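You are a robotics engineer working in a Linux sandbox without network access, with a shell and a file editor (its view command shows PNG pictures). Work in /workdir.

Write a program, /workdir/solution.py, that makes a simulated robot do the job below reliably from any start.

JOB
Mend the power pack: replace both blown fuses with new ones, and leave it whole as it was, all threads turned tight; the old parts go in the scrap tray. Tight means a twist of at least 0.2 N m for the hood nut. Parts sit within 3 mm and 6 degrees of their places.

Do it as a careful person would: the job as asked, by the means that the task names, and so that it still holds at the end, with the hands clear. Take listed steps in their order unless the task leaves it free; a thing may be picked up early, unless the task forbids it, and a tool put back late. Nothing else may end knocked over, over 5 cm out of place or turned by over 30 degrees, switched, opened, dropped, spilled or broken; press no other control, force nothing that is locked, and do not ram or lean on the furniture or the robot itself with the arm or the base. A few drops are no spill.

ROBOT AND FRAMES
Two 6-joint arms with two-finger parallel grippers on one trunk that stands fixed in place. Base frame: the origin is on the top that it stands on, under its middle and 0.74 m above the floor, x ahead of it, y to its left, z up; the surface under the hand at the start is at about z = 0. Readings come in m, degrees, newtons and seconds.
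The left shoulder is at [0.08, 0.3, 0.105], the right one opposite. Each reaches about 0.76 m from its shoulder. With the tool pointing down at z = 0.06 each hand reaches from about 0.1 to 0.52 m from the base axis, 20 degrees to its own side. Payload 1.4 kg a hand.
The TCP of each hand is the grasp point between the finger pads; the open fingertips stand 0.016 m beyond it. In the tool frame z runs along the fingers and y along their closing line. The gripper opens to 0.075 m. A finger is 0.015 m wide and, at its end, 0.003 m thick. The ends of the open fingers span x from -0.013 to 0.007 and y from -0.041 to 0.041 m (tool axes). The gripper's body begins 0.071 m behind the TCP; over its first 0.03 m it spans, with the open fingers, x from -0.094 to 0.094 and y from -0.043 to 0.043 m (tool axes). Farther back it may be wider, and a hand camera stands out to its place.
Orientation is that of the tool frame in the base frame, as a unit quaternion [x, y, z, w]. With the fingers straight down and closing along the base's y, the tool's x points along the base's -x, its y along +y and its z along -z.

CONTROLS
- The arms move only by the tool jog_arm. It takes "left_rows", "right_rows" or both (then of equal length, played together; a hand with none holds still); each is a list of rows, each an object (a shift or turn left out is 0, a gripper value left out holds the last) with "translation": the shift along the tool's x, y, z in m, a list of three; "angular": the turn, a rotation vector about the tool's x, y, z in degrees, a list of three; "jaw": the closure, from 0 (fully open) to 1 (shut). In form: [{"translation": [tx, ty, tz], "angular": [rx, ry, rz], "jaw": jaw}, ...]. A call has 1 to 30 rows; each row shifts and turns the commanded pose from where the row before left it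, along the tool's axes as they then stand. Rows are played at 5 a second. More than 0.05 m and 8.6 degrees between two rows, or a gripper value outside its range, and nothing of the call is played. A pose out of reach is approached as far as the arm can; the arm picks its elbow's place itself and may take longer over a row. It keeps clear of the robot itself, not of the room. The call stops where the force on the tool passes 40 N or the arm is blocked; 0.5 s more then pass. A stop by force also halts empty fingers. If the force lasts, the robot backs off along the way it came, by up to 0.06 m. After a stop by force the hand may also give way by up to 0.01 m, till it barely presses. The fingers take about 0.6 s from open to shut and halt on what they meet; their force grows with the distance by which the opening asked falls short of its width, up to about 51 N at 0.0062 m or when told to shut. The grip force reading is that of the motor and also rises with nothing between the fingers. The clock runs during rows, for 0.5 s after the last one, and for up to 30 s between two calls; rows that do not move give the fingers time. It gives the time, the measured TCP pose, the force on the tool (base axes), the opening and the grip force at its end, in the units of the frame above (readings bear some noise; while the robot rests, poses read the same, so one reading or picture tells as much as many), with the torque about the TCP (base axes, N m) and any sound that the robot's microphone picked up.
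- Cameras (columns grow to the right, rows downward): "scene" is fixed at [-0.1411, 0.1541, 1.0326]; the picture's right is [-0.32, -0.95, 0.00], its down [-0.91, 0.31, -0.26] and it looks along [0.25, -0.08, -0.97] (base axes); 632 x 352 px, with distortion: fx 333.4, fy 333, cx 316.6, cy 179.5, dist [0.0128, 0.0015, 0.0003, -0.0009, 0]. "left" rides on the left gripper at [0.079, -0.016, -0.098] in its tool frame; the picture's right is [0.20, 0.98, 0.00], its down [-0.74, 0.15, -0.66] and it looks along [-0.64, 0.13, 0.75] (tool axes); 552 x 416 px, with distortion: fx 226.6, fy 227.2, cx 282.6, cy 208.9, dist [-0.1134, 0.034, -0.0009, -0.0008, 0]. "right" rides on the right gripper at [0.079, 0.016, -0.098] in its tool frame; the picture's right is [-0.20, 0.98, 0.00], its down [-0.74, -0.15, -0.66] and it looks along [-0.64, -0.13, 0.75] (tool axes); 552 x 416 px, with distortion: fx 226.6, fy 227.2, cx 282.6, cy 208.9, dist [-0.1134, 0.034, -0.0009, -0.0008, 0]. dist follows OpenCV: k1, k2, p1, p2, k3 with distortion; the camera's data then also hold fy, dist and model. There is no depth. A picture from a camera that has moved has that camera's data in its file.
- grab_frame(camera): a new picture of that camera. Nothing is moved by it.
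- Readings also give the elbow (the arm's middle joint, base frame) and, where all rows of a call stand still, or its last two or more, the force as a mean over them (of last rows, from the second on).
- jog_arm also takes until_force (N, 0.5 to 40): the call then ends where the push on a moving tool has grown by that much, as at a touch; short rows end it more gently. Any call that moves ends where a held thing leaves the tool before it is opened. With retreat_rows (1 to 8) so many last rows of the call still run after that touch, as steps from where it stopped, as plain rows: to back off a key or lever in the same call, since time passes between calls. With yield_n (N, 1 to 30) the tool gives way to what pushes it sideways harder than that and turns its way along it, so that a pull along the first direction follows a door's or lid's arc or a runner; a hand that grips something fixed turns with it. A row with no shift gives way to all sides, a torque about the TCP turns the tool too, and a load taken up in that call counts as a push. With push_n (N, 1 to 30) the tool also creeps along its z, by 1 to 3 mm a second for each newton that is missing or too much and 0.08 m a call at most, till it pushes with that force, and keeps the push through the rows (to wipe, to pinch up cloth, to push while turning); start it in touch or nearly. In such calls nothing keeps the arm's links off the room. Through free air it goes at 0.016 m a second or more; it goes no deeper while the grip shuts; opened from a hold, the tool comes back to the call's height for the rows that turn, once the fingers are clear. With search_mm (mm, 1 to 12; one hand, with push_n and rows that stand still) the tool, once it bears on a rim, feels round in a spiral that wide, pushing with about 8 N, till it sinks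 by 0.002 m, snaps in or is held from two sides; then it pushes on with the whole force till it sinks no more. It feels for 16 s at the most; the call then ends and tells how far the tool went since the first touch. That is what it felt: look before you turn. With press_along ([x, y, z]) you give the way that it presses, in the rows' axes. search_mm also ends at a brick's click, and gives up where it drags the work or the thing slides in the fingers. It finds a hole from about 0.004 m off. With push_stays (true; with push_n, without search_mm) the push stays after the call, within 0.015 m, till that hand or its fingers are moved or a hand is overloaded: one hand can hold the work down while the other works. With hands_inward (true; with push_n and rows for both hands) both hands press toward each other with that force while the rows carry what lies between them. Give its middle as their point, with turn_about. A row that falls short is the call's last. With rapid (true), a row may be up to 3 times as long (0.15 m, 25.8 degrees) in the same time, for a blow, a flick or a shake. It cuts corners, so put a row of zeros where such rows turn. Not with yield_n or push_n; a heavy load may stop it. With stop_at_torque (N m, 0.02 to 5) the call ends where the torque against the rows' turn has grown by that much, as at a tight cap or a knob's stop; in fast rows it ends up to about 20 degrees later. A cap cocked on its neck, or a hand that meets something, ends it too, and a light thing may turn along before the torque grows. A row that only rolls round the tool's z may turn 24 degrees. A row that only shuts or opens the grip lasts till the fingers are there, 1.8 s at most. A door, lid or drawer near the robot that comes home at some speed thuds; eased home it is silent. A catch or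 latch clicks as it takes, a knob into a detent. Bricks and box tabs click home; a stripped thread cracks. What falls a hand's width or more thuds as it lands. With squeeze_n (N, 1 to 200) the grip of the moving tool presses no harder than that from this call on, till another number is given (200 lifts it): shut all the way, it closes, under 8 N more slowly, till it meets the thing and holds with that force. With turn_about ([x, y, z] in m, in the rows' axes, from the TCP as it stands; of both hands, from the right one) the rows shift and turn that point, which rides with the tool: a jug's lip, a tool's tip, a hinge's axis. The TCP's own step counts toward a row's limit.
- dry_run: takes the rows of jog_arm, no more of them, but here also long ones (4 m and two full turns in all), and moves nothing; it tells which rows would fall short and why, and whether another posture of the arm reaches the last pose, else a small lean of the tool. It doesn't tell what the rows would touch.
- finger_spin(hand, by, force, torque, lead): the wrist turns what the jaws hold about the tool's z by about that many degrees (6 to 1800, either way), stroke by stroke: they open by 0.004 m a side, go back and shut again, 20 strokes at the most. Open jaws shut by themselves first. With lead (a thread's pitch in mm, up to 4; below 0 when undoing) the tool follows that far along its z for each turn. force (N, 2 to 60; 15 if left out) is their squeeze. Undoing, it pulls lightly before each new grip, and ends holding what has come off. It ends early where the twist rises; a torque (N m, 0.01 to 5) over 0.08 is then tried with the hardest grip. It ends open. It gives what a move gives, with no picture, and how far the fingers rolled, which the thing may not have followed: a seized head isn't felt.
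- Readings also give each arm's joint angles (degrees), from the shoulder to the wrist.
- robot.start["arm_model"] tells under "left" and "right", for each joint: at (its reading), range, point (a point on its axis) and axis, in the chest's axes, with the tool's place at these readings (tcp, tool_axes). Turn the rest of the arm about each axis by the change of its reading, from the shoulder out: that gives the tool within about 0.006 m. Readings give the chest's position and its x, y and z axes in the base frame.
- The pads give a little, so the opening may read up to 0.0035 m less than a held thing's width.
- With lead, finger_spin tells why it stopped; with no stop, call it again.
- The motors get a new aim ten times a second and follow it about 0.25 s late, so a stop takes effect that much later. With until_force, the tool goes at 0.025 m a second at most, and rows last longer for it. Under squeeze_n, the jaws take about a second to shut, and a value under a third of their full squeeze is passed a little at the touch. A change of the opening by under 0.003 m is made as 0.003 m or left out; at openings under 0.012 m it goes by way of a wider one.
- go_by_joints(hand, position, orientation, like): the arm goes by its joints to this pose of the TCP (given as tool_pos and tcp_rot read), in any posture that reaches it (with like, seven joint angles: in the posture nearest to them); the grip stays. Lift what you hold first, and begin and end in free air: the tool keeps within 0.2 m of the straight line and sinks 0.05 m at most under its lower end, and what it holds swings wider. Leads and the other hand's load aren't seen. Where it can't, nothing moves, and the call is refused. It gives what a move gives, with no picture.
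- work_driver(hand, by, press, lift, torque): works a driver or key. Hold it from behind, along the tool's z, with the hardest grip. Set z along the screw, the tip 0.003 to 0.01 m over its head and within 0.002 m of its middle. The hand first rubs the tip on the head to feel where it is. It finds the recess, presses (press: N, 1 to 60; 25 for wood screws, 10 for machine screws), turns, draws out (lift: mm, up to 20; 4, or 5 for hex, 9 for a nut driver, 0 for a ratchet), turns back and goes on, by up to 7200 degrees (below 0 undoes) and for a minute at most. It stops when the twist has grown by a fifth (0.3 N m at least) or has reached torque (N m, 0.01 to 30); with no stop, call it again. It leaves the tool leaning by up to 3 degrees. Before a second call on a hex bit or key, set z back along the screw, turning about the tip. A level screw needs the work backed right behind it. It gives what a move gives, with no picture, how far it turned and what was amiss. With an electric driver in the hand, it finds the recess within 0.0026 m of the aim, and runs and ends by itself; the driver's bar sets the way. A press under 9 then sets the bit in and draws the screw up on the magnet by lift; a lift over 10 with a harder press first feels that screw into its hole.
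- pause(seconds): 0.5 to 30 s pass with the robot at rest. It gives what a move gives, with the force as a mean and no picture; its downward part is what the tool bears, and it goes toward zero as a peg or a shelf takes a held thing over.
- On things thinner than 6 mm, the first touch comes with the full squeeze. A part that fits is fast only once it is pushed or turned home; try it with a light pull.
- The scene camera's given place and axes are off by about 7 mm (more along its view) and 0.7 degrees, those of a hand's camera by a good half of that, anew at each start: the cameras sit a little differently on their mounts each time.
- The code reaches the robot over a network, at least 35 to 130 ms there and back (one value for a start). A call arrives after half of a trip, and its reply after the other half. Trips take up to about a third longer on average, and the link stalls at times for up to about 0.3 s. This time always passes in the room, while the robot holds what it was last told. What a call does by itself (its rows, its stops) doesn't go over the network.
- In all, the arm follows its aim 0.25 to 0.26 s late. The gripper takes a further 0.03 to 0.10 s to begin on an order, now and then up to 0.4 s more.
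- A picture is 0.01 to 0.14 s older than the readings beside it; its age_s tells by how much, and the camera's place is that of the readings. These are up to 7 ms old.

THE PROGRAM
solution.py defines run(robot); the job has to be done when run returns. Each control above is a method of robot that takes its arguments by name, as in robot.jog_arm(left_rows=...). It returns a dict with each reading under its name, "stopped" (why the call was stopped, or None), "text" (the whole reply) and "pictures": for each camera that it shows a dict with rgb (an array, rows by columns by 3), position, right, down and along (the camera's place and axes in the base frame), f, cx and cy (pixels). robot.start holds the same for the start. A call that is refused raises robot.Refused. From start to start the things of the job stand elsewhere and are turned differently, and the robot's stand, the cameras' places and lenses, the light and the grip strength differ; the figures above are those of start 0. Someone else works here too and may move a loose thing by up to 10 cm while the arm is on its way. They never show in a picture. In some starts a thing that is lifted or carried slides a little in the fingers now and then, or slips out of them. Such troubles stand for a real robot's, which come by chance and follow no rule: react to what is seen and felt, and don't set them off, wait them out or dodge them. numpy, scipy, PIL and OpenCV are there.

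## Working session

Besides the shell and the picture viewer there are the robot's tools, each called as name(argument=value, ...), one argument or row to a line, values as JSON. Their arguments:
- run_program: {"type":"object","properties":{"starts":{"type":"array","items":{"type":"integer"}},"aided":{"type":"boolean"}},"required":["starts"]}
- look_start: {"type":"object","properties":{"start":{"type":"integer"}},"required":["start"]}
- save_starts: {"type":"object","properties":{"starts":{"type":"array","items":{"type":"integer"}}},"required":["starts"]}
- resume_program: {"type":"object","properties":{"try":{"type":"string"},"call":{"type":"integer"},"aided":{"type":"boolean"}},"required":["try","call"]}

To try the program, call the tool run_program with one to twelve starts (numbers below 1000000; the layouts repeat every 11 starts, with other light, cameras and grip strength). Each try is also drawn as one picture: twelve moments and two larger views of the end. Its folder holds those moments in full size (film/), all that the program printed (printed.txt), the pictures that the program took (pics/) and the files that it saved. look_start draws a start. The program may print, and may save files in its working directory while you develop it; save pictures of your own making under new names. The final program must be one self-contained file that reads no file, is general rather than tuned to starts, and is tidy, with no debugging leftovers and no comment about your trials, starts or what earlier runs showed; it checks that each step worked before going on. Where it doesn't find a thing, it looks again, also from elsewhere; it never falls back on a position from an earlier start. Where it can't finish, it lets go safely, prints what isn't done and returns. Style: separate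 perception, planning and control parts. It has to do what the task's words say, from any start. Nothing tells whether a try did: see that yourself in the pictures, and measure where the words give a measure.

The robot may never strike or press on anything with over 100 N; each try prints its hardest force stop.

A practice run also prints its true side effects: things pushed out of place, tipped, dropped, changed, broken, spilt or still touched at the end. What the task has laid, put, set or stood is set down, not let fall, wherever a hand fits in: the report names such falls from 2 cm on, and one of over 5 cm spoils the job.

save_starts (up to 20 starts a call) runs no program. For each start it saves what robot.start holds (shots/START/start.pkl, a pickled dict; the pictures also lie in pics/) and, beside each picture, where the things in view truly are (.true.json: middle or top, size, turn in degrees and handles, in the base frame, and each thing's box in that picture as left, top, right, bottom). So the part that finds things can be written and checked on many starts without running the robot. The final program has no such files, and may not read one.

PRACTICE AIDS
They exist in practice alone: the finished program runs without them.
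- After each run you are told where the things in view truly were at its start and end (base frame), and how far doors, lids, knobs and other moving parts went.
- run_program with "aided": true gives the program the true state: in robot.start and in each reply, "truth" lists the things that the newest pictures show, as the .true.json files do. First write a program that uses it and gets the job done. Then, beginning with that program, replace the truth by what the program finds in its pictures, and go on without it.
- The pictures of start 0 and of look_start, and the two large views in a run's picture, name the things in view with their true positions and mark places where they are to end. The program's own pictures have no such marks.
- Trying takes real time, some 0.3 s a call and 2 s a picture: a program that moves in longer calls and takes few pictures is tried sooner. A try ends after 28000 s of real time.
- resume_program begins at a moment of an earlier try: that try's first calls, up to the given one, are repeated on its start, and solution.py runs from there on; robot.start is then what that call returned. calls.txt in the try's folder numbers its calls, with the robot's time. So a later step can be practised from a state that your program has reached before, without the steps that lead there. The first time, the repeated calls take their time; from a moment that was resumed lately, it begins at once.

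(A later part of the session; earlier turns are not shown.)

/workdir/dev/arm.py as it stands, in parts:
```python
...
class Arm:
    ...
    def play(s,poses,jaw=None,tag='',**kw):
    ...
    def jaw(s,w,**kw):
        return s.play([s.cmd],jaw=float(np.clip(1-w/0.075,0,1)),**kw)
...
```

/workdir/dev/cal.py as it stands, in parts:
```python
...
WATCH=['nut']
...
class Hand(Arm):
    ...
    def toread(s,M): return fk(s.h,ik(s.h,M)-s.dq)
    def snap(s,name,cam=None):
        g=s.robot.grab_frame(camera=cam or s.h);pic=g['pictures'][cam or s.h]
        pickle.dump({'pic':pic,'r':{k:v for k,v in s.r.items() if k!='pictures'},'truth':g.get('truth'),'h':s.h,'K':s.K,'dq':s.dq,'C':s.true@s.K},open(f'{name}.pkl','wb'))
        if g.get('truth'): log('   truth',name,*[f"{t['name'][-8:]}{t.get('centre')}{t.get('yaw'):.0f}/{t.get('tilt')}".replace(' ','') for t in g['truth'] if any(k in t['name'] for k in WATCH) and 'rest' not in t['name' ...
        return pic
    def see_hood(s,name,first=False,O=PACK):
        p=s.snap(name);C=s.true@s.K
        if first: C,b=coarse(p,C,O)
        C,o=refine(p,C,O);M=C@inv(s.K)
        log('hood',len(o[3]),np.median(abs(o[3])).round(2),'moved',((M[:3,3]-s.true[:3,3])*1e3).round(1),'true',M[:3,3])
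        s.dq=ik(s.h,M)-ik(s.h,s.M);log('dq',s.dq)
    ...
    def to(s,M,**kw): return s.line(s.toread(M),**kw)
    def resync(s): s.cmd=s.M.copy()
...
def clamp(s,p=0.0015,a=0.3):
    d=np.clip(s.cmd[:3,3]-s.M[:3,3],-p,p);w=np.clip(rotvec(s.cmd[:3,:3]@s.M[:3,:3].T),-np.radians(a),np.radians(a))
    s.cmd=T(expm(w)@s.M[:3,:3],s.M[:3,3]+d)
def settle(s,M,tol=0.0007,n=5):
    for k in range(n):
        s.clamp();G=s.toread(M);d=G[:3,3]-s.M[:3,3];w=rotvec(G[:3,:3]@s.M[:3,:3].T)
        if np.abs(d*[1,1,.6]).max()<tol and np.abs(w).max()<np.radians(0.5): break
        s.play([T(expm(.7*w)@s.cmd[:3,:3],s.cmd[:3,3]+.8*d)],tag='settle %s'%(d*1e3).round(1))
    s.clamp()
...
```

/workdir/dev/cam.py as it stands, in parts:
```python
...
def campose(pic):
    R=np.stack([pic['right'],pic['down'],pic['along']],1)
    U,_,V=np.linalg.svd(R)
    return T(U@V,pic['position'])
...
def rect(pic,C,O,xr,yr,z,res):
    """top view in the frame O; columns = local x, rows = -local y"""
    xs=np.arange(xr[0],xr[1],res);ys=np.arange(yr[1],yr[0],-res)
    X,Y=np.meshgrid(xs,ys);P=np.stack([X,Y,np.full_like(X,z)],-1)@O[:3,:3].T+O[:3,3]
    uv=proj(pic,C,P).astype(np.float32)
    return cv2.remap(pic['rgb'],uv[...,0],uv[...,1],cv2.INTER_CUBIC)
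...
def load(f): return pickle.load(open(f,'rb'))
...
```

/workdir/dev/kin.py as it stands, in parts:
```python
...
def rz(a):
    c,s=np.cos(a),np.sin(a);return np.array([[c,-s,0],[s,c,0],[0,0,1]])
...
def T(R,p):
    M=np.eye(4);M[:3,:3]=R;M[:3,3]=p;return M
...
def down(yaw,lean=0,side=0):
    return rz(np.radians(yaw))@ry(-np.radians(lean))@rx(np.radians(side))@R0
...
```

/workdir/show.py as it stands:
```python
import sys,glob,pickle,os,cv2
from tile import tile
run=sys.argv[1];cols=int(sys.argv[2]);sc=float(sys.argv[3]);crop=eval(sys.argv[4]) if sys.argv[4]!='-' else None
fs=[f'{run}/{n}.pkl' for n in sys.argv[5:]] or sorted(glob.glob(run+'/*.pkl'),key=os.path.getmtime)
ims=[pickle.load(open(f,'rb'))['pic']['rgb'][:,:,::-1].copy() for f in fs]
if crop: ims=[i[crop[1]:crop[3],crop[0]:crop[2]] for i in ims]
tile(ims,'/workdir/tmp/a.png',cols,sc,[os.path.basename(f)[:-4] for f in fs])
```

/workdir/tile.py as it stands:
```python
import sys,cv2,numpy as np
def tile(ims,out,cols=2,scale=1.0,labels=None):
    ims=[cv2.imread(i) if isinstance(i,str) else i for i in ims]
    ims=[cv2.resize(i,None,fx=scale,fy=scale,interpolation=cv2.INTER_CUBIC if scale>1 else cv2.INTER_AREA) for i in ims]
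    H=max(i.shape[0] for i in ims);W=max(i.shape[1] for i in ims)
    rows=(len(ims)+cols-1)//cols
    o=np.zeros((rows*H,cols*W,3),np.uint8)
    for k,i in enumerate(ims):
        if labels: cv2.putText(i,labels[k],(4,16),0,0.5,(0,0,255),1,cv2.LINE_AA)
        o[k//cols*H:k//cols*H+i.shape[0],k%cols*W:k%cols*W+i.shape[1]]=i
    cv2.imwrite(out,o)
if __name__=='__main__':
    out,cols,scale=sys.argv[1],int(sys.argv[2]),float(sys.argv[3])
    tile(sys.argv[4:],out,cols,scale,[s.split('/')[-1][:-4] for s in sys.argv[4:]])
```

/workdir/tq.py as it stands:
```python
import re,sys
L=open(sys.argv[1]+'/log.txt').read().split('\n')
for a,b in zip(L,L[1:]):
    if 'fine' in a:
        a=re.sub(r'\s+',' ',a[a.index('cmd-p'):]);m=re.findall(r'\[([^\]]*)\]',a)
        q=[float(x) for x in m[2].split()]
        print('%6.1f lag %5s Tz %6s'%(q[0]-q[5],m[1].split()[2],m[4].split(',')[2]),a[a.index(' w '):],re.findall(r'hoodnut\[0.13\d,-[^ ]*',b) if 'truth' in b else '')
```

```bash
cd /workdir; python3 tq.py runs/023_start6
```

```text
  60.4 lag   0.9 Tz  -0.05  w 0.0248 51.1  
  62.0 lag   1.3 Tz  -0.06  w 0.0248 51.2  
  64.2 lag   1.2 Tz  -0.06  w 0.0248 50.8  ['hoodnut[0.135,-0.132,0.097]-85/0']
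  66.5 lag   0.8 Tz  -0.06  w 0.0248 51.2  
  68.2 lag    1. Tz  -0.05  w 0.0248 51.0  
  70.4 lag    1. Tz  -0.04  w 0.0248 51.1  ['hoodnut[0.135,-0.132,0.097]-79/0']
  72.5 lag   0.8 Tz  -0.09  w 0.0248 51.1  
  74.6 lag   0.7 Tz  -0.09  w 0.0248 50.8  
  76.3 lag    1. Tz  -0.07  w 0.0248 50.9  ['hoodnut[0.135,-0.132,0.097]-73/0']
  78.6 lag   0.6 Tz  -0.06  w 0.0248 50.7  
  80.3 lag    1. Tz  -0.04  w 0.0248 51.4  
  82.3 lag    1. Tz  -0.04  w 0.0248 51.2  ['hoodnut[0.135,-0.132,0.097]-67/0']
  84.8 lag   0.6 Tz  -0.05  w 0.0248 51.1  
  86.5 lag   0.8 Tz  -0.04  w 0.0248 50.3  
  88.7 lag   0.6 Tz  -0.08  w 0.0248 50.8  ['hoodnut[0.135,-0.132,0.097]-61/0']
  90.6 lag   0.7 Tz  -0.01  w 0.0248 51.1  
  92.6 lag   0.7 Tz  -0.03  w 0.0248 51.0  
  94.8 lag   0.6 Tz   -0.1  w 0.0248 51.1  ['hoodnut[0.135,-0.132,0.097]-55/0']
  96.4 lag   0.9 Tz  -0.04  w 0.0248 50.5  
  98.6 lag   0.7 Tz  -0.02  w 0.0248 50.5  
 100.7 lag   0.6 Tz  -0.01  w 0.0248 50.8  ['hoodnut[0.135,-0.132,0.097]-49/0']
 102.7 lag   0.6 Tz    0.0  w 0.0248 50.8  
 104.9 lag   0.4 Tz  -0.03  w 0.0248 51.0  
 106.5 lag   0.8 Tz    0.0  w 0.0248 51.4  ['hoodnut[0.135,-0.132,0.097]-43/0']
 108.4 lag   0.9 Tz  -0.04  w 0.0248 51.0  
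 110.5 lag   0.9 Tz  -0.02  w 0.0248 51.0  
 112.6 lag   0.7 Tz  -0.09  w 0.0248 51.1  ['hoodnut[0.135,-0.132,0.097]-37/0']
 114.7 lag   0.7 Tz  -0.06  w 0.0248 51.8  
 116.8 lag   0.6 Tz  -0.04  w 0.0248 50.9  
 118.8 lag   0.6 Tz  -0.05  w 0.0248 50.9  ['hoodnut[0.135,-0.132,0.097]-31/0']
 120.7 lag   0.6 Tz  -0.05  w 0.0248 51.0  
 122.6 lag   0.7 Tz  -0.04  w 0.0248 51.2  
 124.7 lag   0.7 Tz   -0.1  w 0.0248 51.2  ['hoodnut[0.135,-0.132,0.097]-25/0']
 126.3 lag    1. Tz  -0.04  w 0.0248 51.0  
 128.2 lag    1. Tz  -0.04  w 0.0248 51.4  
 127.7 lag  -0.3 Tz   0.04  w 0.0248 50.9  
 125.9 lag  -0.5 Tz   0.04  w 0.0248 51.2  ['hoodnut[0.135,-0.132,0.097]-23/0']
 124.1 lag  -0.8 Tz   0.04  w 0.0248 50.9  
 121.7 lag  -0.4 Tz   0.03  w 0.0248 50.7  
 119.9 lag  -0.5 Tz   0.07  w 0.0248 50.9  ['hoodnut[0.135,-0.132,0.097]-29/0']
 118.0 lag  -0.7 Tz   0.06  w 0.0248 51.0  
 115.8 lag  -0.4 Tz   0.07  w 0.0248 51.3  
 113.7 lag  -0.4 Tz   0.04  w 0.0248 51.1  ['hoodnut[0.135,-0.132,0.097]-35/0']
 112.0 lag  -0.7 Tz   0.01  w 0.0248 51.6  
 110.0 lag  -0.6 Tz   0.07  w 0.0248 51.0  
 107.9 lag  -0.5 Tz   0.01  w 0.0248 50.6  ['hoodnut[0.135,-0.132,0.097]-41/0']
 105.9 lag  -0.6 Tz   0.03  w 0.0248 51.7  
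 103.9 lag  -0.6 Tz   0.06  w 0.0248 51.2  
 101.8 lag  -0.5 Tz   0.04  w 0.0248 51.0  ['hoodnut[0.135,-0.132,0.097]-47/0']
  99.6 lag  -0.2 Tz   0.06  w 0.0248 51.1  
  97.9 lag  -0.5 Tz   0.03  w 0.0248 50.6  
  96.0 lag  -0.7 Tz   0.05  w 0.0248 50.9  ['hoodnut[0.135,-0.132,0.097]-53/0']
  93.7 lag  -0.5 Tz   0.06  w 0.0248 50.7  
  91.8 lag  -0.4 Tz   0.05  w 0.0248 50.8  
  89.7 lag  -0.3 Tz   0.07  w 0.0248 51.0  ['hoodnut[0.135,-0.132,0.097]-59/0']
  88.0 lag  -0.6 Tz   0.05  w 0.0248 50.9  
  86.2 lag  -0.7 Tz   0.06  w 0.0248 51.3  
  84.0 lag  -0.7 Tz   0.08  w 0.0248 50.8  ['hoodnut[0.135,-0.132,0.097]-65/0']
  82.3 lag   -1. Tz   0.07  w 0.0248 51.1  
  79.8 lag  -0.5 Tz   0.01  w 0.0248 51.1  
  77.7 lag  -0.3 Tz   0.05  w 0.0248 51.1  ['hoodnut[0.135,-0.132,0.097]-71/0']
  75.8 lag  -0.4 Tz   0.05  w 0.0248 51.2  
  73.8 lag  -0.4 Tz   0.01  w 0.0248 51.4  
  72.1 lag  -0.7 Tz   0.04  w 0.0248 51.5  ['hoodnut[0.135,-0.132,0.097]-77/0']
  70.0 lag  -0.6 Tz   0.07  w 0.0248 50.7  
  67.9 lag  -0.6 Tz   0.09  w 0.0248 51.3  
  66.2 lag   -1. Tz   0.09  w 0.0248 51.4  ['hoodnut[0.135,-0.132,0.097]-83/0']
  63.9 lag  -0.7 Tz  -0.01  w 0.0248 50.9  
  62.1 lag  -0.8 Tz   0.04  w 0.0248 50.8  
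  60.0 lag  -0.7 Tz   0.09  w 0.0248 51.3  ['hoodnut[0.135,-0.132,0.097]-89/0']
  58.0 lag  -0.7 Tz   0.07  w 0.0248 50.5  
  56.1 lag  -0.8 Tz   0.09  w 0.0248 51.2  
  54.3 lag  -0.9 Tz    0.1  w 0.0248 51.3  ['hoodnut[0.135,-0.132,0.097]-94/0']
  52.6 lag  -1.4 Tz   0.12  w 0.0248 50.7  
  50.5 lag  -1.2 Tz   0.09  w 0.0248 50.9  
  48.7 lag  -1.3 Tz   0.13  w 0.0248 51.9  ['hoodnut[0.135,-0.132,0.097]-100/0']
  46.8 lag  -1.3 Tz   0.18  w 0.0248 50.6  
  45.0 lag  -1.7 Tz   0.14  w 0.0248 51.4  
  43.2 lag  -1.8 Tz   0.15  w 0.0248 51.1  ['hoodnut[0.135,-0.132,0.097]-105/0']
  41.6 lag  -2.4 Tz   0.22  w 0.0248 51.0  
  39.6 lag  -2.3 Tz   0.25  w 0.0248 51.0  
  37.7 lag  -2.4 Tz   0.33  w 0.0248 50.9  ['hoodnut[0.135,-0.132,0.097]-110/0']
  35.9 lag  -2.6 Tz   0.24  w 0.0248 51.3  
  33.3 lag   -2. Tz   0.19  w 0.0247 50.9  
  31.3 lag   -2. Tz   0.21  w 0.0247 50.5  ['hoodnut[0.135,-0.132,0.097]-111/0']
  29.2 lag  -1.9 Tz   0.19  w 0.0245 50.9  
  26.9 lag  -1.6 Tz   0.14  w 0.0243 51.0  
  25.3 lag   -2. Tz   0.13  w 0.0241 50.6  ['hoodnut[0.135,-0.132,0.097]-111/0']
  23.7 lag  -2.3 Tz   0.39  w 0.0241 51.0  
  22.2 lag  -2.8 Tz   0.27  w 0.0241 51.4  
  20.2 lag  -2.9 Tz   0.39  w 0.0241 51.1  ['hoodnut[0.135,-0.132,0.097]-114/0']
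  18.3 lag   -3. Tz   0.38  w 0.0241 50.9  
  16.4 lag  -3.1 Tz   0.35  w 0.0241 50.9  
  14.6 lag  -3.2 Tz    0.5  w 0.0241 50.7  ['hoodnut[0.135,-0.132,0.097]-118/0']
  13.3 lag  -3.9 Tz   0.42  w 0.0241 51.1  
  11.1 lag  -3.8 Tz    0.6  w 0.0243 50.5  
   9.3 lag  -3.9 Tz   0.42  w 0.0243 50.8  ['hoodnut[0.135,-0.132,0.097]-122/0']
   7.1 lag  -3.8 Tz   0.65  w 0.0243 51.1  
   5.4 lag   -4. Tz   0.61  w 0.0245 50.8  
   3.5 lag  -4.1 Tz   0.52  w 0.0245 51.2  ['hoodnut[0.135,-0.132,0.097]-125/0']
   1.6 lag  -4.1 Tz   0.48  w 0.0247 50.3  
  -1.0 lag  -3.6 Tz   0.46  w 0.0247 51.3  
  -3.3 lag  -3.3 Tz    0.5  w 0.0247 50.7  ['hoodnut[0.135,-0.132,0.097]-126/0']
  -5.8 lag  -2.9 Tz    0.4  w 0.0248 50.4  
  -8.1 lag  -2.5 Tz   0.38  w 0.0248 51.6  
 -10.5 lag  -2.1 Tz   0.27  w 0.0247 51.0  ['hoodnut[0.135,-0.132,0.097]-126/0']
 -12.4 lag  -2.3 Tz   0.27  w 0.0247 50.4  
 -15.0 lag  -1.7 Tz   0.19  w 0.0245 50.9  
 -17.1 lag  -1.5 Tz   0.22  w 0.0245 50.5  ['hoodnut[0.135,-0.132,0.097]-126/0']
 -19.1 lag  -1.7 Tz   0.19  w 0.0243 51.3  
 -20.6 lag   -2. Tz   0.22  w 0.0241 50.5  
 -22.1 lag  -2.5 Tz   0.29  w 0.0241 50.7  ['hoodnut[0.135,-0.132,0.097]-126/0']
 -23.8 lag   -3. Tz   0.38  w 0.0241 51.4  
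 -25.0 lag  -3.7 Tz   0.46  w 0.0241 50.9  
 -26.6 lag   -4. Tz    0.7  w 0.0243 50.8  ['hoodnut[0.135,-0.132,0.097]-127/0']
 -28.4 lag  -4.2 Tz   0.58  w 0.0245 51.5  
 -30.7 lag  -3.9 Tz    0.6  w 0.0247 51.1  
 -32.9 lag  -3.8 Tz   0.47  w 0.0247 50.8  ['hoodnut[0.135,-0.132,0.097]-128/0']
 -35.4 lag  -3.4 Tz   0.45  w 0.0247 51.2  
```

```bash
cd /workdir; tail -1 runs/022_start6/calls.txt; cat > solution.py <<'E'
import sys; sys.path.insert(0,'/workdir/dev')
from cal import *
import cal
cal.WATCH[:]=['nut','chassis','hood']
def run(robot):
    R=Hand(robot,'right','/workdir/runs/021_start6/s11.p');R.resync()
    R.jaw(0.04);R.clamp()
    c=np.array([0.1355,-0.133,0.109])
    R.play([R.toread(T(down(y),c)) for y in np.linspace(35,170,8)[1:]],rapid=True);R.clamp()
    R.see_hood('a');R.settle(T(down(170),c))
    R.jaw(0,squeeze_n=200);R.clamp()
    for y in np.arange(168,-50,-4):
        R.to(T(down(y),c),ang=5,tag='fine')
        if y%12==0: R.snap('f')
E
```

```text
591 623.2 s grab_frame
```

resume_program(
  try="022_start6",
  call=591,
  aided=true,
)

```text
start 6: the program ran to its end; ended at 676 s after 83 calls; force stops 0; side effects: pp nut1 is still touched; picture: runs/024_start6/film.png
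truly, at the start (base frame, m): power pack hood middle [0.135, -0.06, 0.082], turned -90.0 degrees; new fuse middle [0.0, 0.2, 0.005], turned 114.0 degrees; new fuse middle [0.1, 0.066, 0.005], turned 141.0 degrees; hood nut middle [0.135, 0.012, 0.097], turned -90.0 degrees; scrap tray top [0.19, 0.155, 0.004], turned -90.0 degrees; scrap tray middle [0.19, 0.155, 0.011], turned -90.0 degrees; power pack leaflet middle [0.454, -0.019, 0.133], turned -76.0 degrees; nail brush middle [0.46, 0.62, 0.137], turned -10.0 degrees; power pack chassis middle [0.135, -0.06, 0.051], turned -90.0 degrees; fuse rest middle [0.065, 0.145, 0.011], turned -90.0 degrees; cross screwdriver middle [0.62, 0.64, 0.135], turned -70.0 degrees
truly, at the end (base frame, m): power pack hood middle [0.135, -0.06, 0.082], turned -90.0 degrees; new fuse middle [0.0, 0.2, 0.005], turned 114.0 degrees; new fuse middle [0.1, 0.066, 0.005], turned 141.0 degrees; hood nut middle [0.258, 0.044, 0.007], turned -5.0 degrees; hood nut middle [0.134, -0.133, 0.097], turned 120.0 degrees; scrap tray top [0.19, 0.155, 0.004], turned -90.0 degrees; power pack chassis middle [0.134, -0.061, 0.051], turned -91.0 degrees; scrap tray middle [0.19, 0.155, 0.011], turned -90.0 degrees; fuse rest middle [0.065, 0.145, 0.011], turned -90.0 degrees; power pack leaflet middle [0.454, -0.019, 0.133], turned -76.0 degrees
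```

```bash
cd /workdir; python3 tq.py runs/024_start6; grep -A1 '^hood' runs/024_start6/log.txt
```

```text
 169.2 lag   -1. Tz   0.14  w 0.0245 51.6  ['hoodnut[0.136,-0.133,0.097]121/0']
 166.3 lag  -2.1 Tz   0.36  w 0.0245 51.2  
 163.5 lag  -3.3 Tz    0.5  w 0.0245 51.1  
 160.2 lag  -3.9 Tz   0.54  w 0.0245 51.0  ['hoodnut[0.136,-0.133,0.097]121/0']
 155.9 lag  -3.6 Tz   0.58  w 0.0247 51.0  
 151.4 lag  -3.1 Tz   0.49  w 0.0248 51.0  
 147.2 lag  -2.9 Tz   0.33  w 0.0248 51.2  ['hoodnut[0.136,-0.133,0.097]121/0']
 142.5 lag  -2.2 Tz   0.33  w 0.0247 51.2  
 138.3 lag   -2. Tz   0.19  w 0.0243 51.2  
 134.8 lag  -2.6 Tz   0.32  w 0.0241 50.9  ['hoodnut[0.136,-0.133,0.097]121/0']
 132.2 lag   -4. Tz   0.57  w 0.0241 51.5  
 128.4 lag  -4.2 Tz    0.7  w 0.0245 51.4  
 123.9 lag  -3.7 Tz   0.47  w 0.0247 51.3  ['hoodnut[0.136,-0.133,0.097]121/0']
 119.2 lag  -2.9 Tz   0.42  w 0.0248 51.4  
 114.6 lag  -2.5 Tz   0.34  w 0.0247 51.0  
 110.0 lag  -1.8 Tz   0.18  w 0.0245 51.0  ['hoodnut[0.136,-0.133,0.097]121/0']
 106.4 lag  -2.1 Tz   0.27  w 0.0241 51.1  
 103.6 lag  -3.4 Tz   0.42  w 0.0241 51.1  
 100.4 lag  -4.3 Tz   0.61  w 0.0245 50.3  ['hoodnut[0.136,-0.133,0.097]120/0']
  96.1 lag  -3.8 Tz   0.61  w 0.0247 50.8  
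  91.7 lag  -3.5 Tz   0.52  w 0.0248 51.0  
  86.9 lag  -2.7 Tz   0.34  w 0.0248 51.1  ['hoodnut[0.136,-0.133,0.097]121/0']
  82.2 lag  -2.1 Tz   0.29  w 0.0247 51.8  
  78.0 lag  -1.7 Tz   0.29  w 0.0245 51.1  
  74.7 lag  -2.5 Tz    0.4  w 0.0241 50.9  ['hoodnut[0.136,-0.133,0.097]121/0']
  72.4 lag  -4.1 Tz   0.52  w 0.0241 51.0  
  68.7 lag  -4.5 Tz   0.61  w 0.0245 51.3  
  64.0 lag  -3.8 Tz    0.5  w 0.0247 51.2  ['hoodnut[0.136,-0.133,0.097]120/0']
  59.2 lag   -3. Tz   0.47  w 0.0248 50.8  
  54.7 lag  -2.4 Tz   0.29  w 0.0247 51.4  
  49.6 lag  -1.3 Tz   0.12  w 0.0245 50.7  ['hoodnut[0.136,-0.133,0.097]120/0']
  46.3 lag  -2.1 Tz   0.22  w 0.0241 51.2  
  43.6 lag  -3.4 Tz    0.4  w 0.0241 50.7  
  40.6 lag  -4.4 Tz   0.61  w 0.0243 50.8  ['hoodnut[0.136,-0.133,0.097]120/0']
  36.1 lag   -4. Tz   0.55  w 0.0247 51.8  
  31.7 lag  -3.4 Tz   0.49  w 0.0248 51.0  
  27.2 lag  -2.9 Tz   0.37  w 0.0248 51.3  ['hoodnut[0.136,-0.133,0.097]120/0']
  22.5 lag  -2.1 Tz    0.3  w 0.0247 50.9  
  17.9 lag  -1.7 Tz   0.18  w 0.0243 50.7  
  14.6 lag  -2.3 Tz   0.38  w 0.0239 50.7  ['hoodnut[0.136,-0.133,0.097]120/0']
  12.0 lag  -3.7 Tz   0.49  w 0.0241 50.8  
   8.3 lag  -4.1 Tz   0.56  w 0.0245 50.5  
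   3.9 lag  -3.6 Tz   0.53  w 0.0247 51.3  ['hoodnut[0.136,-0.133,0.097]120/0']
  -0.9 lag  -2.9 Tz   0.42  w 0.0245 51.1  
  -6.1 lag  -1.5 Tz   0.15  w 0.0239 51.1  
  -9.3 lag  -2.3 Tz   0.33  w 0.0238 50.5  ['hoodnut[0.136,-0.133,0.097]120/0']
 -12.9 lag  -2.7 Tz   0.43  w 0.0238 51.1  
 -19.2 lag  -0.4 Tz   0.01  w 0.0 39.4 stopped in row 1 (right hand): the held thing left the tool; the commanded pose is now the measured one ['stopped in row 1 (right hand): the held thing left the tool; the commanded pose is now the measured one'] 
 -22.9 lag  -0.7 Tz   0.06  w 0.0 39.9  ['hoodnut[0.134,-0.133,0.097]120/0']
 -26.8 lag  -0.8 Tz   0.02  w 0.0 39.3  
 -31.1 lag  -0.5 Tz   0.04  w 0.0 39.2  
 -34.8 lag  -0.7 Tz   0.02  w 0.0 39.7  ['hoodnut[0.134,-0.133,0.097]120/0']
 -39.0 lag  -0.5 Tz   0.02  w 0.0 38.9  
 -42.9 lag  -0.5 Tz   0.01  w 0.0 38.9  
 -47.0 lag  -0.4 Tz   0.02  w 0.0 39.4  ['hoodnut[0.134,-0.133,0.097]120/0']
hood 211 0.08 moved [-0.6 -1.2 -1.3] true [ 0.1374 -0.1321  0.1079]
dq [-0.5545  0.7223  0.5815  1.1496  0.3323 -0.3109]
```

```bash
cd /workdir; ls runs/007_start5 runs/013_start6 runs/014_start6 runs/019_start6 | tr '\n' ' '; python3 show.py runs/007_start5 3 0.9 - L0 L1 L2 L3 R0 R1
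```

```text
runs/007_start5: L0.pkl L1.pkl L2.pkl L3.pkl L4.pkl R0.pkl R1.pkl R2.pkl R3.pkl R4.pkl calls.txt film film.png pics printed.txt solution.py  runs/013_start6: L0.pkl L1.pkl L2.pkl R0.pkl R1.pkl R2.pkl R3.pkl calls.txt d0.pkl d1.pkl film film.png log.txt pics printed.txt s5.p sc.pkl solution.py  runs/014_start6: a0.pkl a1.pkl a2.pkl a3.pkl b0.pkl b1.pkl c0.pkl c1.pkl calls.txt film film.png log.txt p0.pkl p1.pkl p2.pkl p3.pkl p4.pkl p5.pkl pics printed.txt q0.pkl q1.pkl q2.pkl q3.pkl q4.pkl q5.pkl q6.pkl q7.pkl q8.pkl s6.p solution.py  runs/019_start6: a0.pkl a1.pkl a2.pkl a3.pkl a4.pkl b0.pkl b1.pkl b2.pkl b3.pkl b4.pkl calls.txt film film.png log.txt n0.pkl n1.pkl n2.pkl n3.pkl n4.pkl pics printed.txt s0.pkl s1.pkl s8.p s9.p solution.py 
```

View /workdir/tmp/a.png

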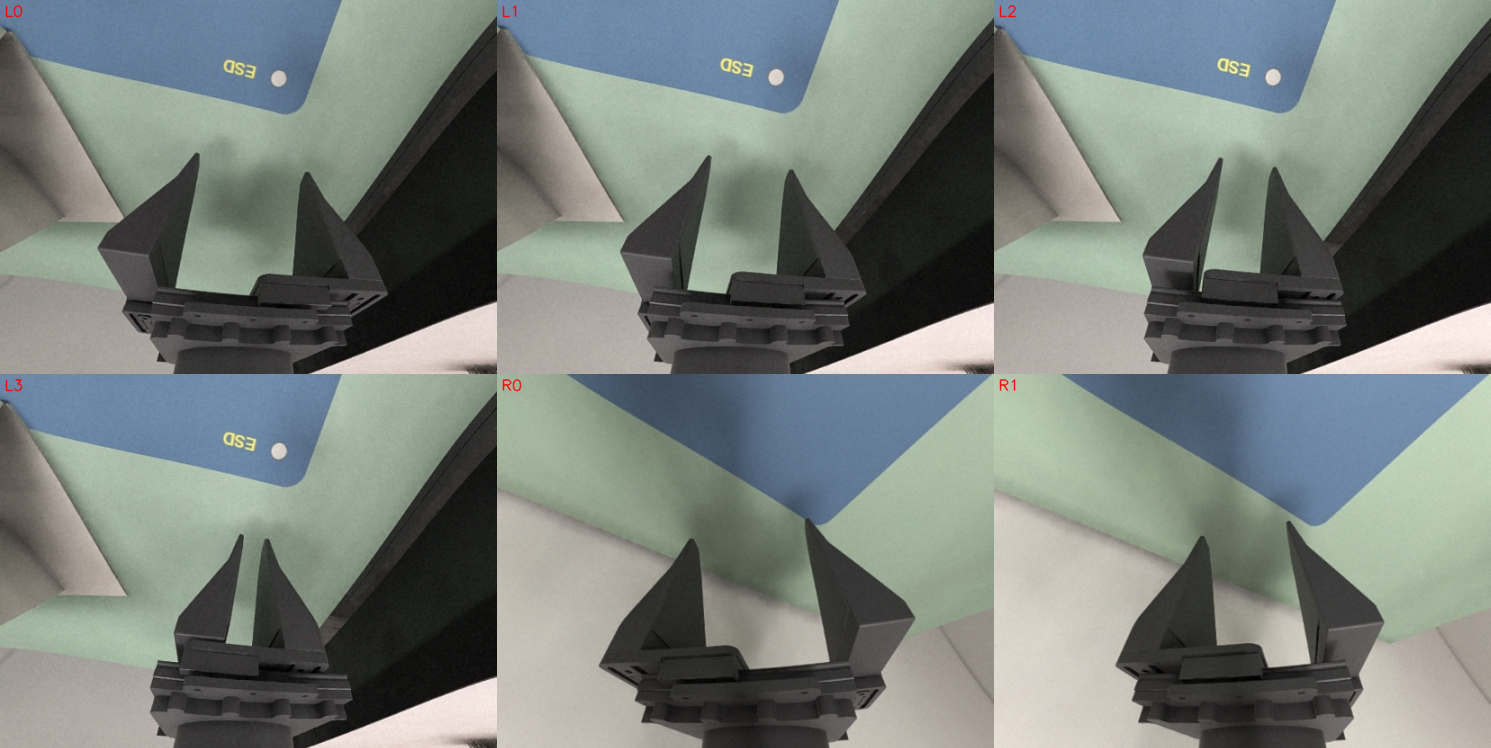

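```bash
cd /workdir; python3 show.py runs/014_start6 3 0.9 - a0 a2 b1 c1 p5 q8; cp tmp/a.png tmp/b.png; python3 show.py runs/019_start6 3 0.9 - a0 a3 n1 n4 b0 s1; cat runs/019_start6/solution.py
```

```text
import sys; sys.path.insert(0,'/workdir/dev')
from cal import *
import cal
cal.WATCH[:]=['nut','chassis']
def run(robot):
    L=Hand(robot,'left','/workdir/runs/018_start6/s7.p')
    R=Hand(robot,'right','/workdir/runs/018_start6/s7.p')
    c=np.array([0.329,-0.167,0.05])
    R.to(T(down(70),c));R.clamp();R.snap('n0');c[2]=0.025
    R.to(T(down(70),c));R.clamp();R.snap('n1')
    R.shift([0,0,-0.015],until_force=2,step=0.004);R.clamp();R.snap('n2');R.shift([0,0,0.004])
    R.jaw(0,squeeze_n=30);R.snap('n3')
    R.shift([0,0,0.1]);R.clamp();R.snap('n4')
    R.go(T(down(70),[0.2,-0.14,0.14]),T(down(70),[0.135,-0.132,0.135]));R.clamp()
    R.see_hood('s0',True);R.see_hood('s1')
    save('s8.p',L,R)
    log(R.r['text'])
    for t in robot.grab_frame(camera='right')['truth']:
        if t['name']=='hood nut' and t['centre'][2]>0.1: off=np.array(t['centre'])-R.true[:3,3]
    log('off',off)
    for k,(dx,dy) in enumerate([(0,0),(1.2,0),(0,2),(-3,0),(0,0)]):
        log('----',dx,dy)
        c=np.array([0.135+dx/1e3,-0.132+dy/1e3,0.112])-off
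        R.to(T(down(70),c),step=0.005);R.settle(T(down(70),c));R.see_hood(f'a{k}')
        R.shift([0,0,-0.015],step=0.003);R.snap(f'b{k}')
        if k<4: R.shift([0,0,0.02]);R.clamp()
    save('s9.p',L,R)
```

View /workdir/tmp/b.png

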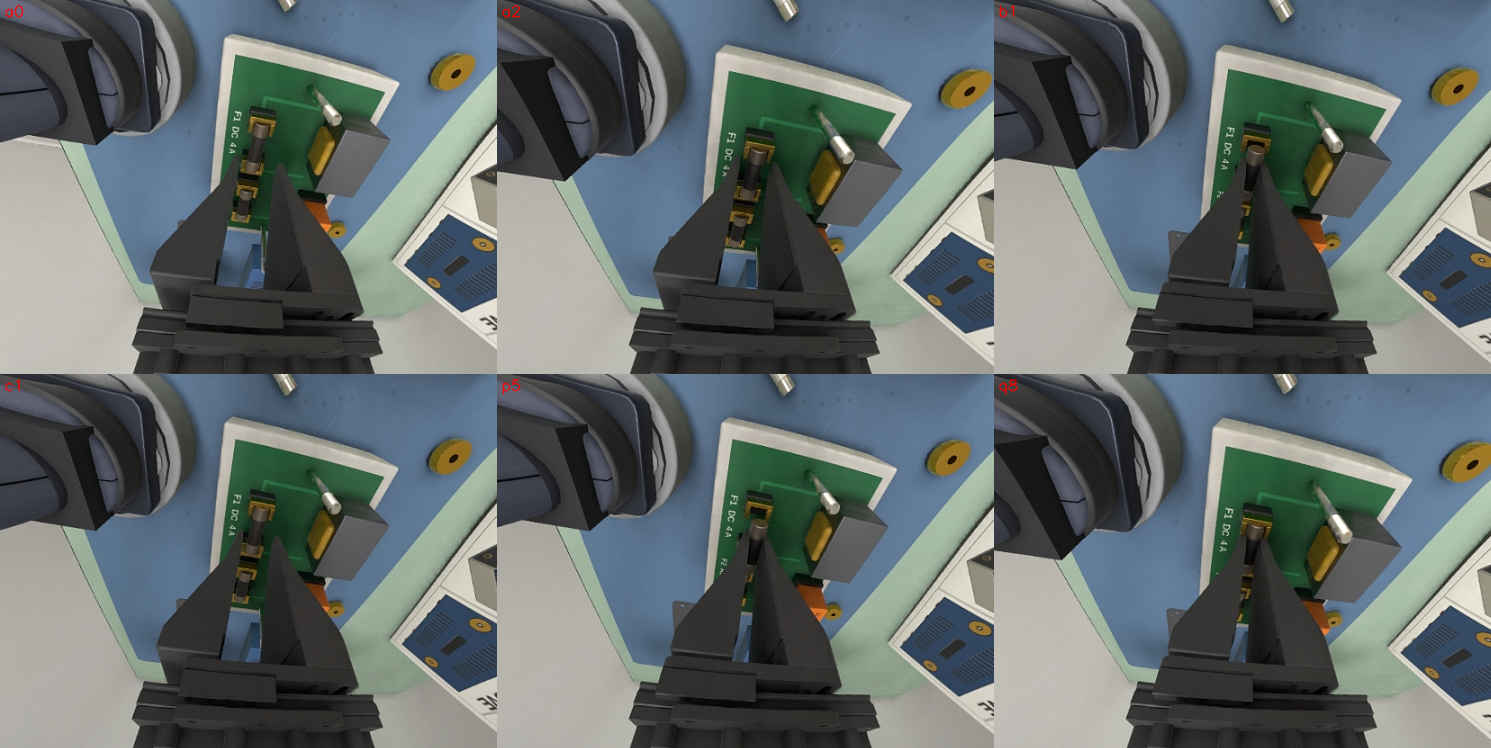

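View /workdir/tmp/a.png

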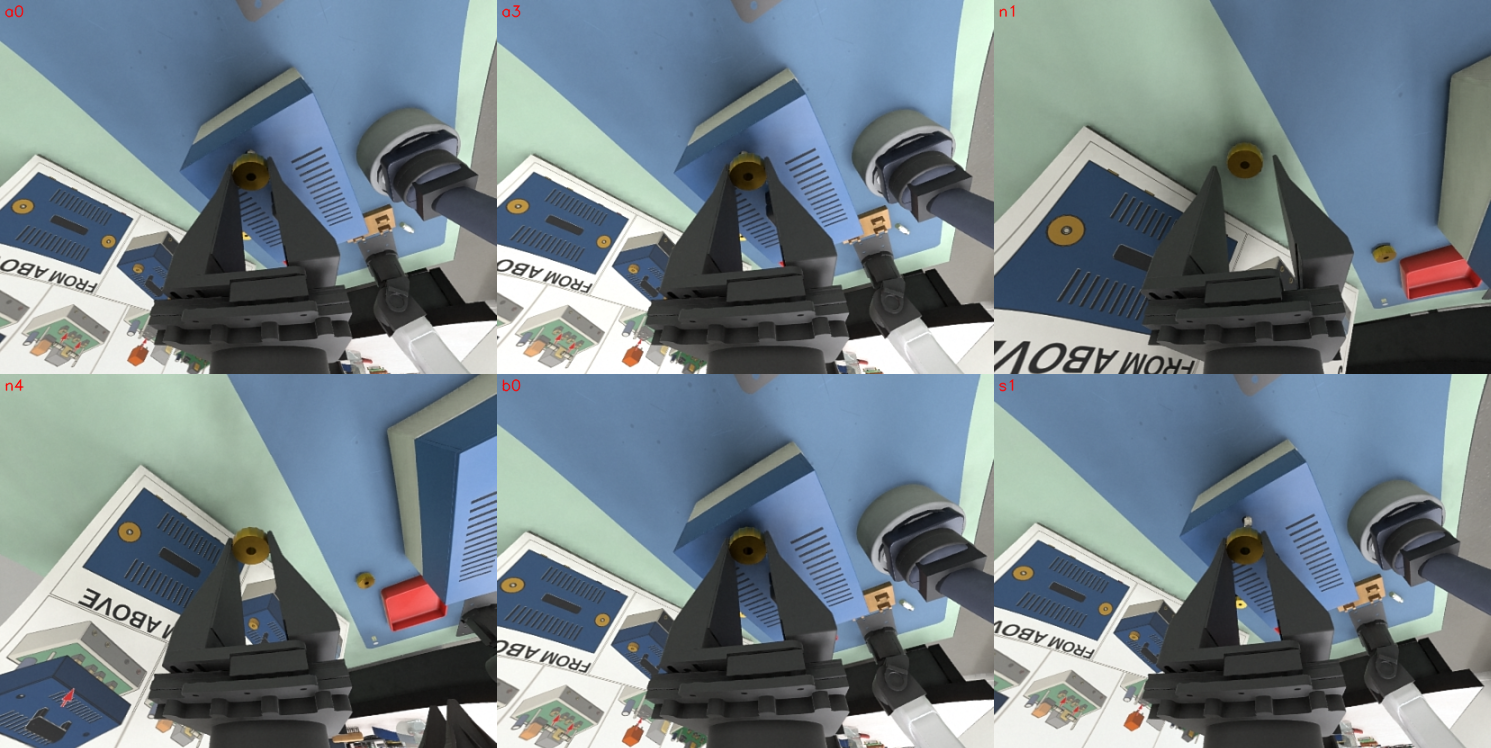

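```bash
cd /workdir; cat > tmp/v.py <<'E'
import sys; sys.path.insert(0,'/workdir/dev')
from cam import *
ims=[]
for i in range(int(sys.argv[1]),int(sys.argv[2])):
    s=load(f'/workdir/shots/{i}/start.pkl');p=s['pictures']['scene'];C=campose(p)
    O=T(rz(-np.pi/2),[0,0,0])
    ims.append(rect(p,C,O,(-0.5,0.45),(-0.15,0.6),0.03,0.0025)[:,:,::-1].copy())
    print(i,C[:3,3],p['f'],p['rgb'].shape)
tile(ims,'/workdir/tmp/a.png',4,1.0,[str(i) for i in range(int(sys.argv[1]),int(sys.argv[2]))])
E
python3 tmp/v.py 0 16
```

```text
0 [-0.1411  0.1541  1.0326] 333.4 (352, 632, 3)
1 [-0.1719  0.1879  1.054 ] 385.8 (352, 632, 3)
2 [-0.1327 -0.1945  0.977 ] 426.5 (352, 632, 3)
3 [-0.1647  0.5644  0.7541] 452.4 (352, 632, 3)
4 [-0.4956  0.7414  0.9096] 473.8 (352, 632, 3)
5 [-0.2362 -0.0361  1.3309] 473.8 (352, 632, 3)
6 [-0.629   0.4522  0.4669] 473.8 (352, 632, 3)
7 [-0.1507 -0.0073  0.9932] 473.8 (352, 632, 3)
8 [-0.1738  0.1058  0.9787] 473.8 (352, 632, 3)
9 [-0.8009  0.7783  0.546 ] 473.8 (352, 632, 3)
10 [-0.1433  0.1734  0.986 ] 412.1 (352, 632, 3)
11 [-0.6527 -0.378   0.5139] 473.8 (352, 632, 3)
12 [-0.0899  0.1524  1.0844] 374.5 (352, 632, 3)
13 [-0.1607 -0.0985  0.9855] 426.9 (352, 632, 3)
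14 [-0.086  -0.2006  0.9867] 401.9 (352, 632, 3)
15 [-0.2537 -0.1366  1.3687] 473.8 (352, 632, 3)
```

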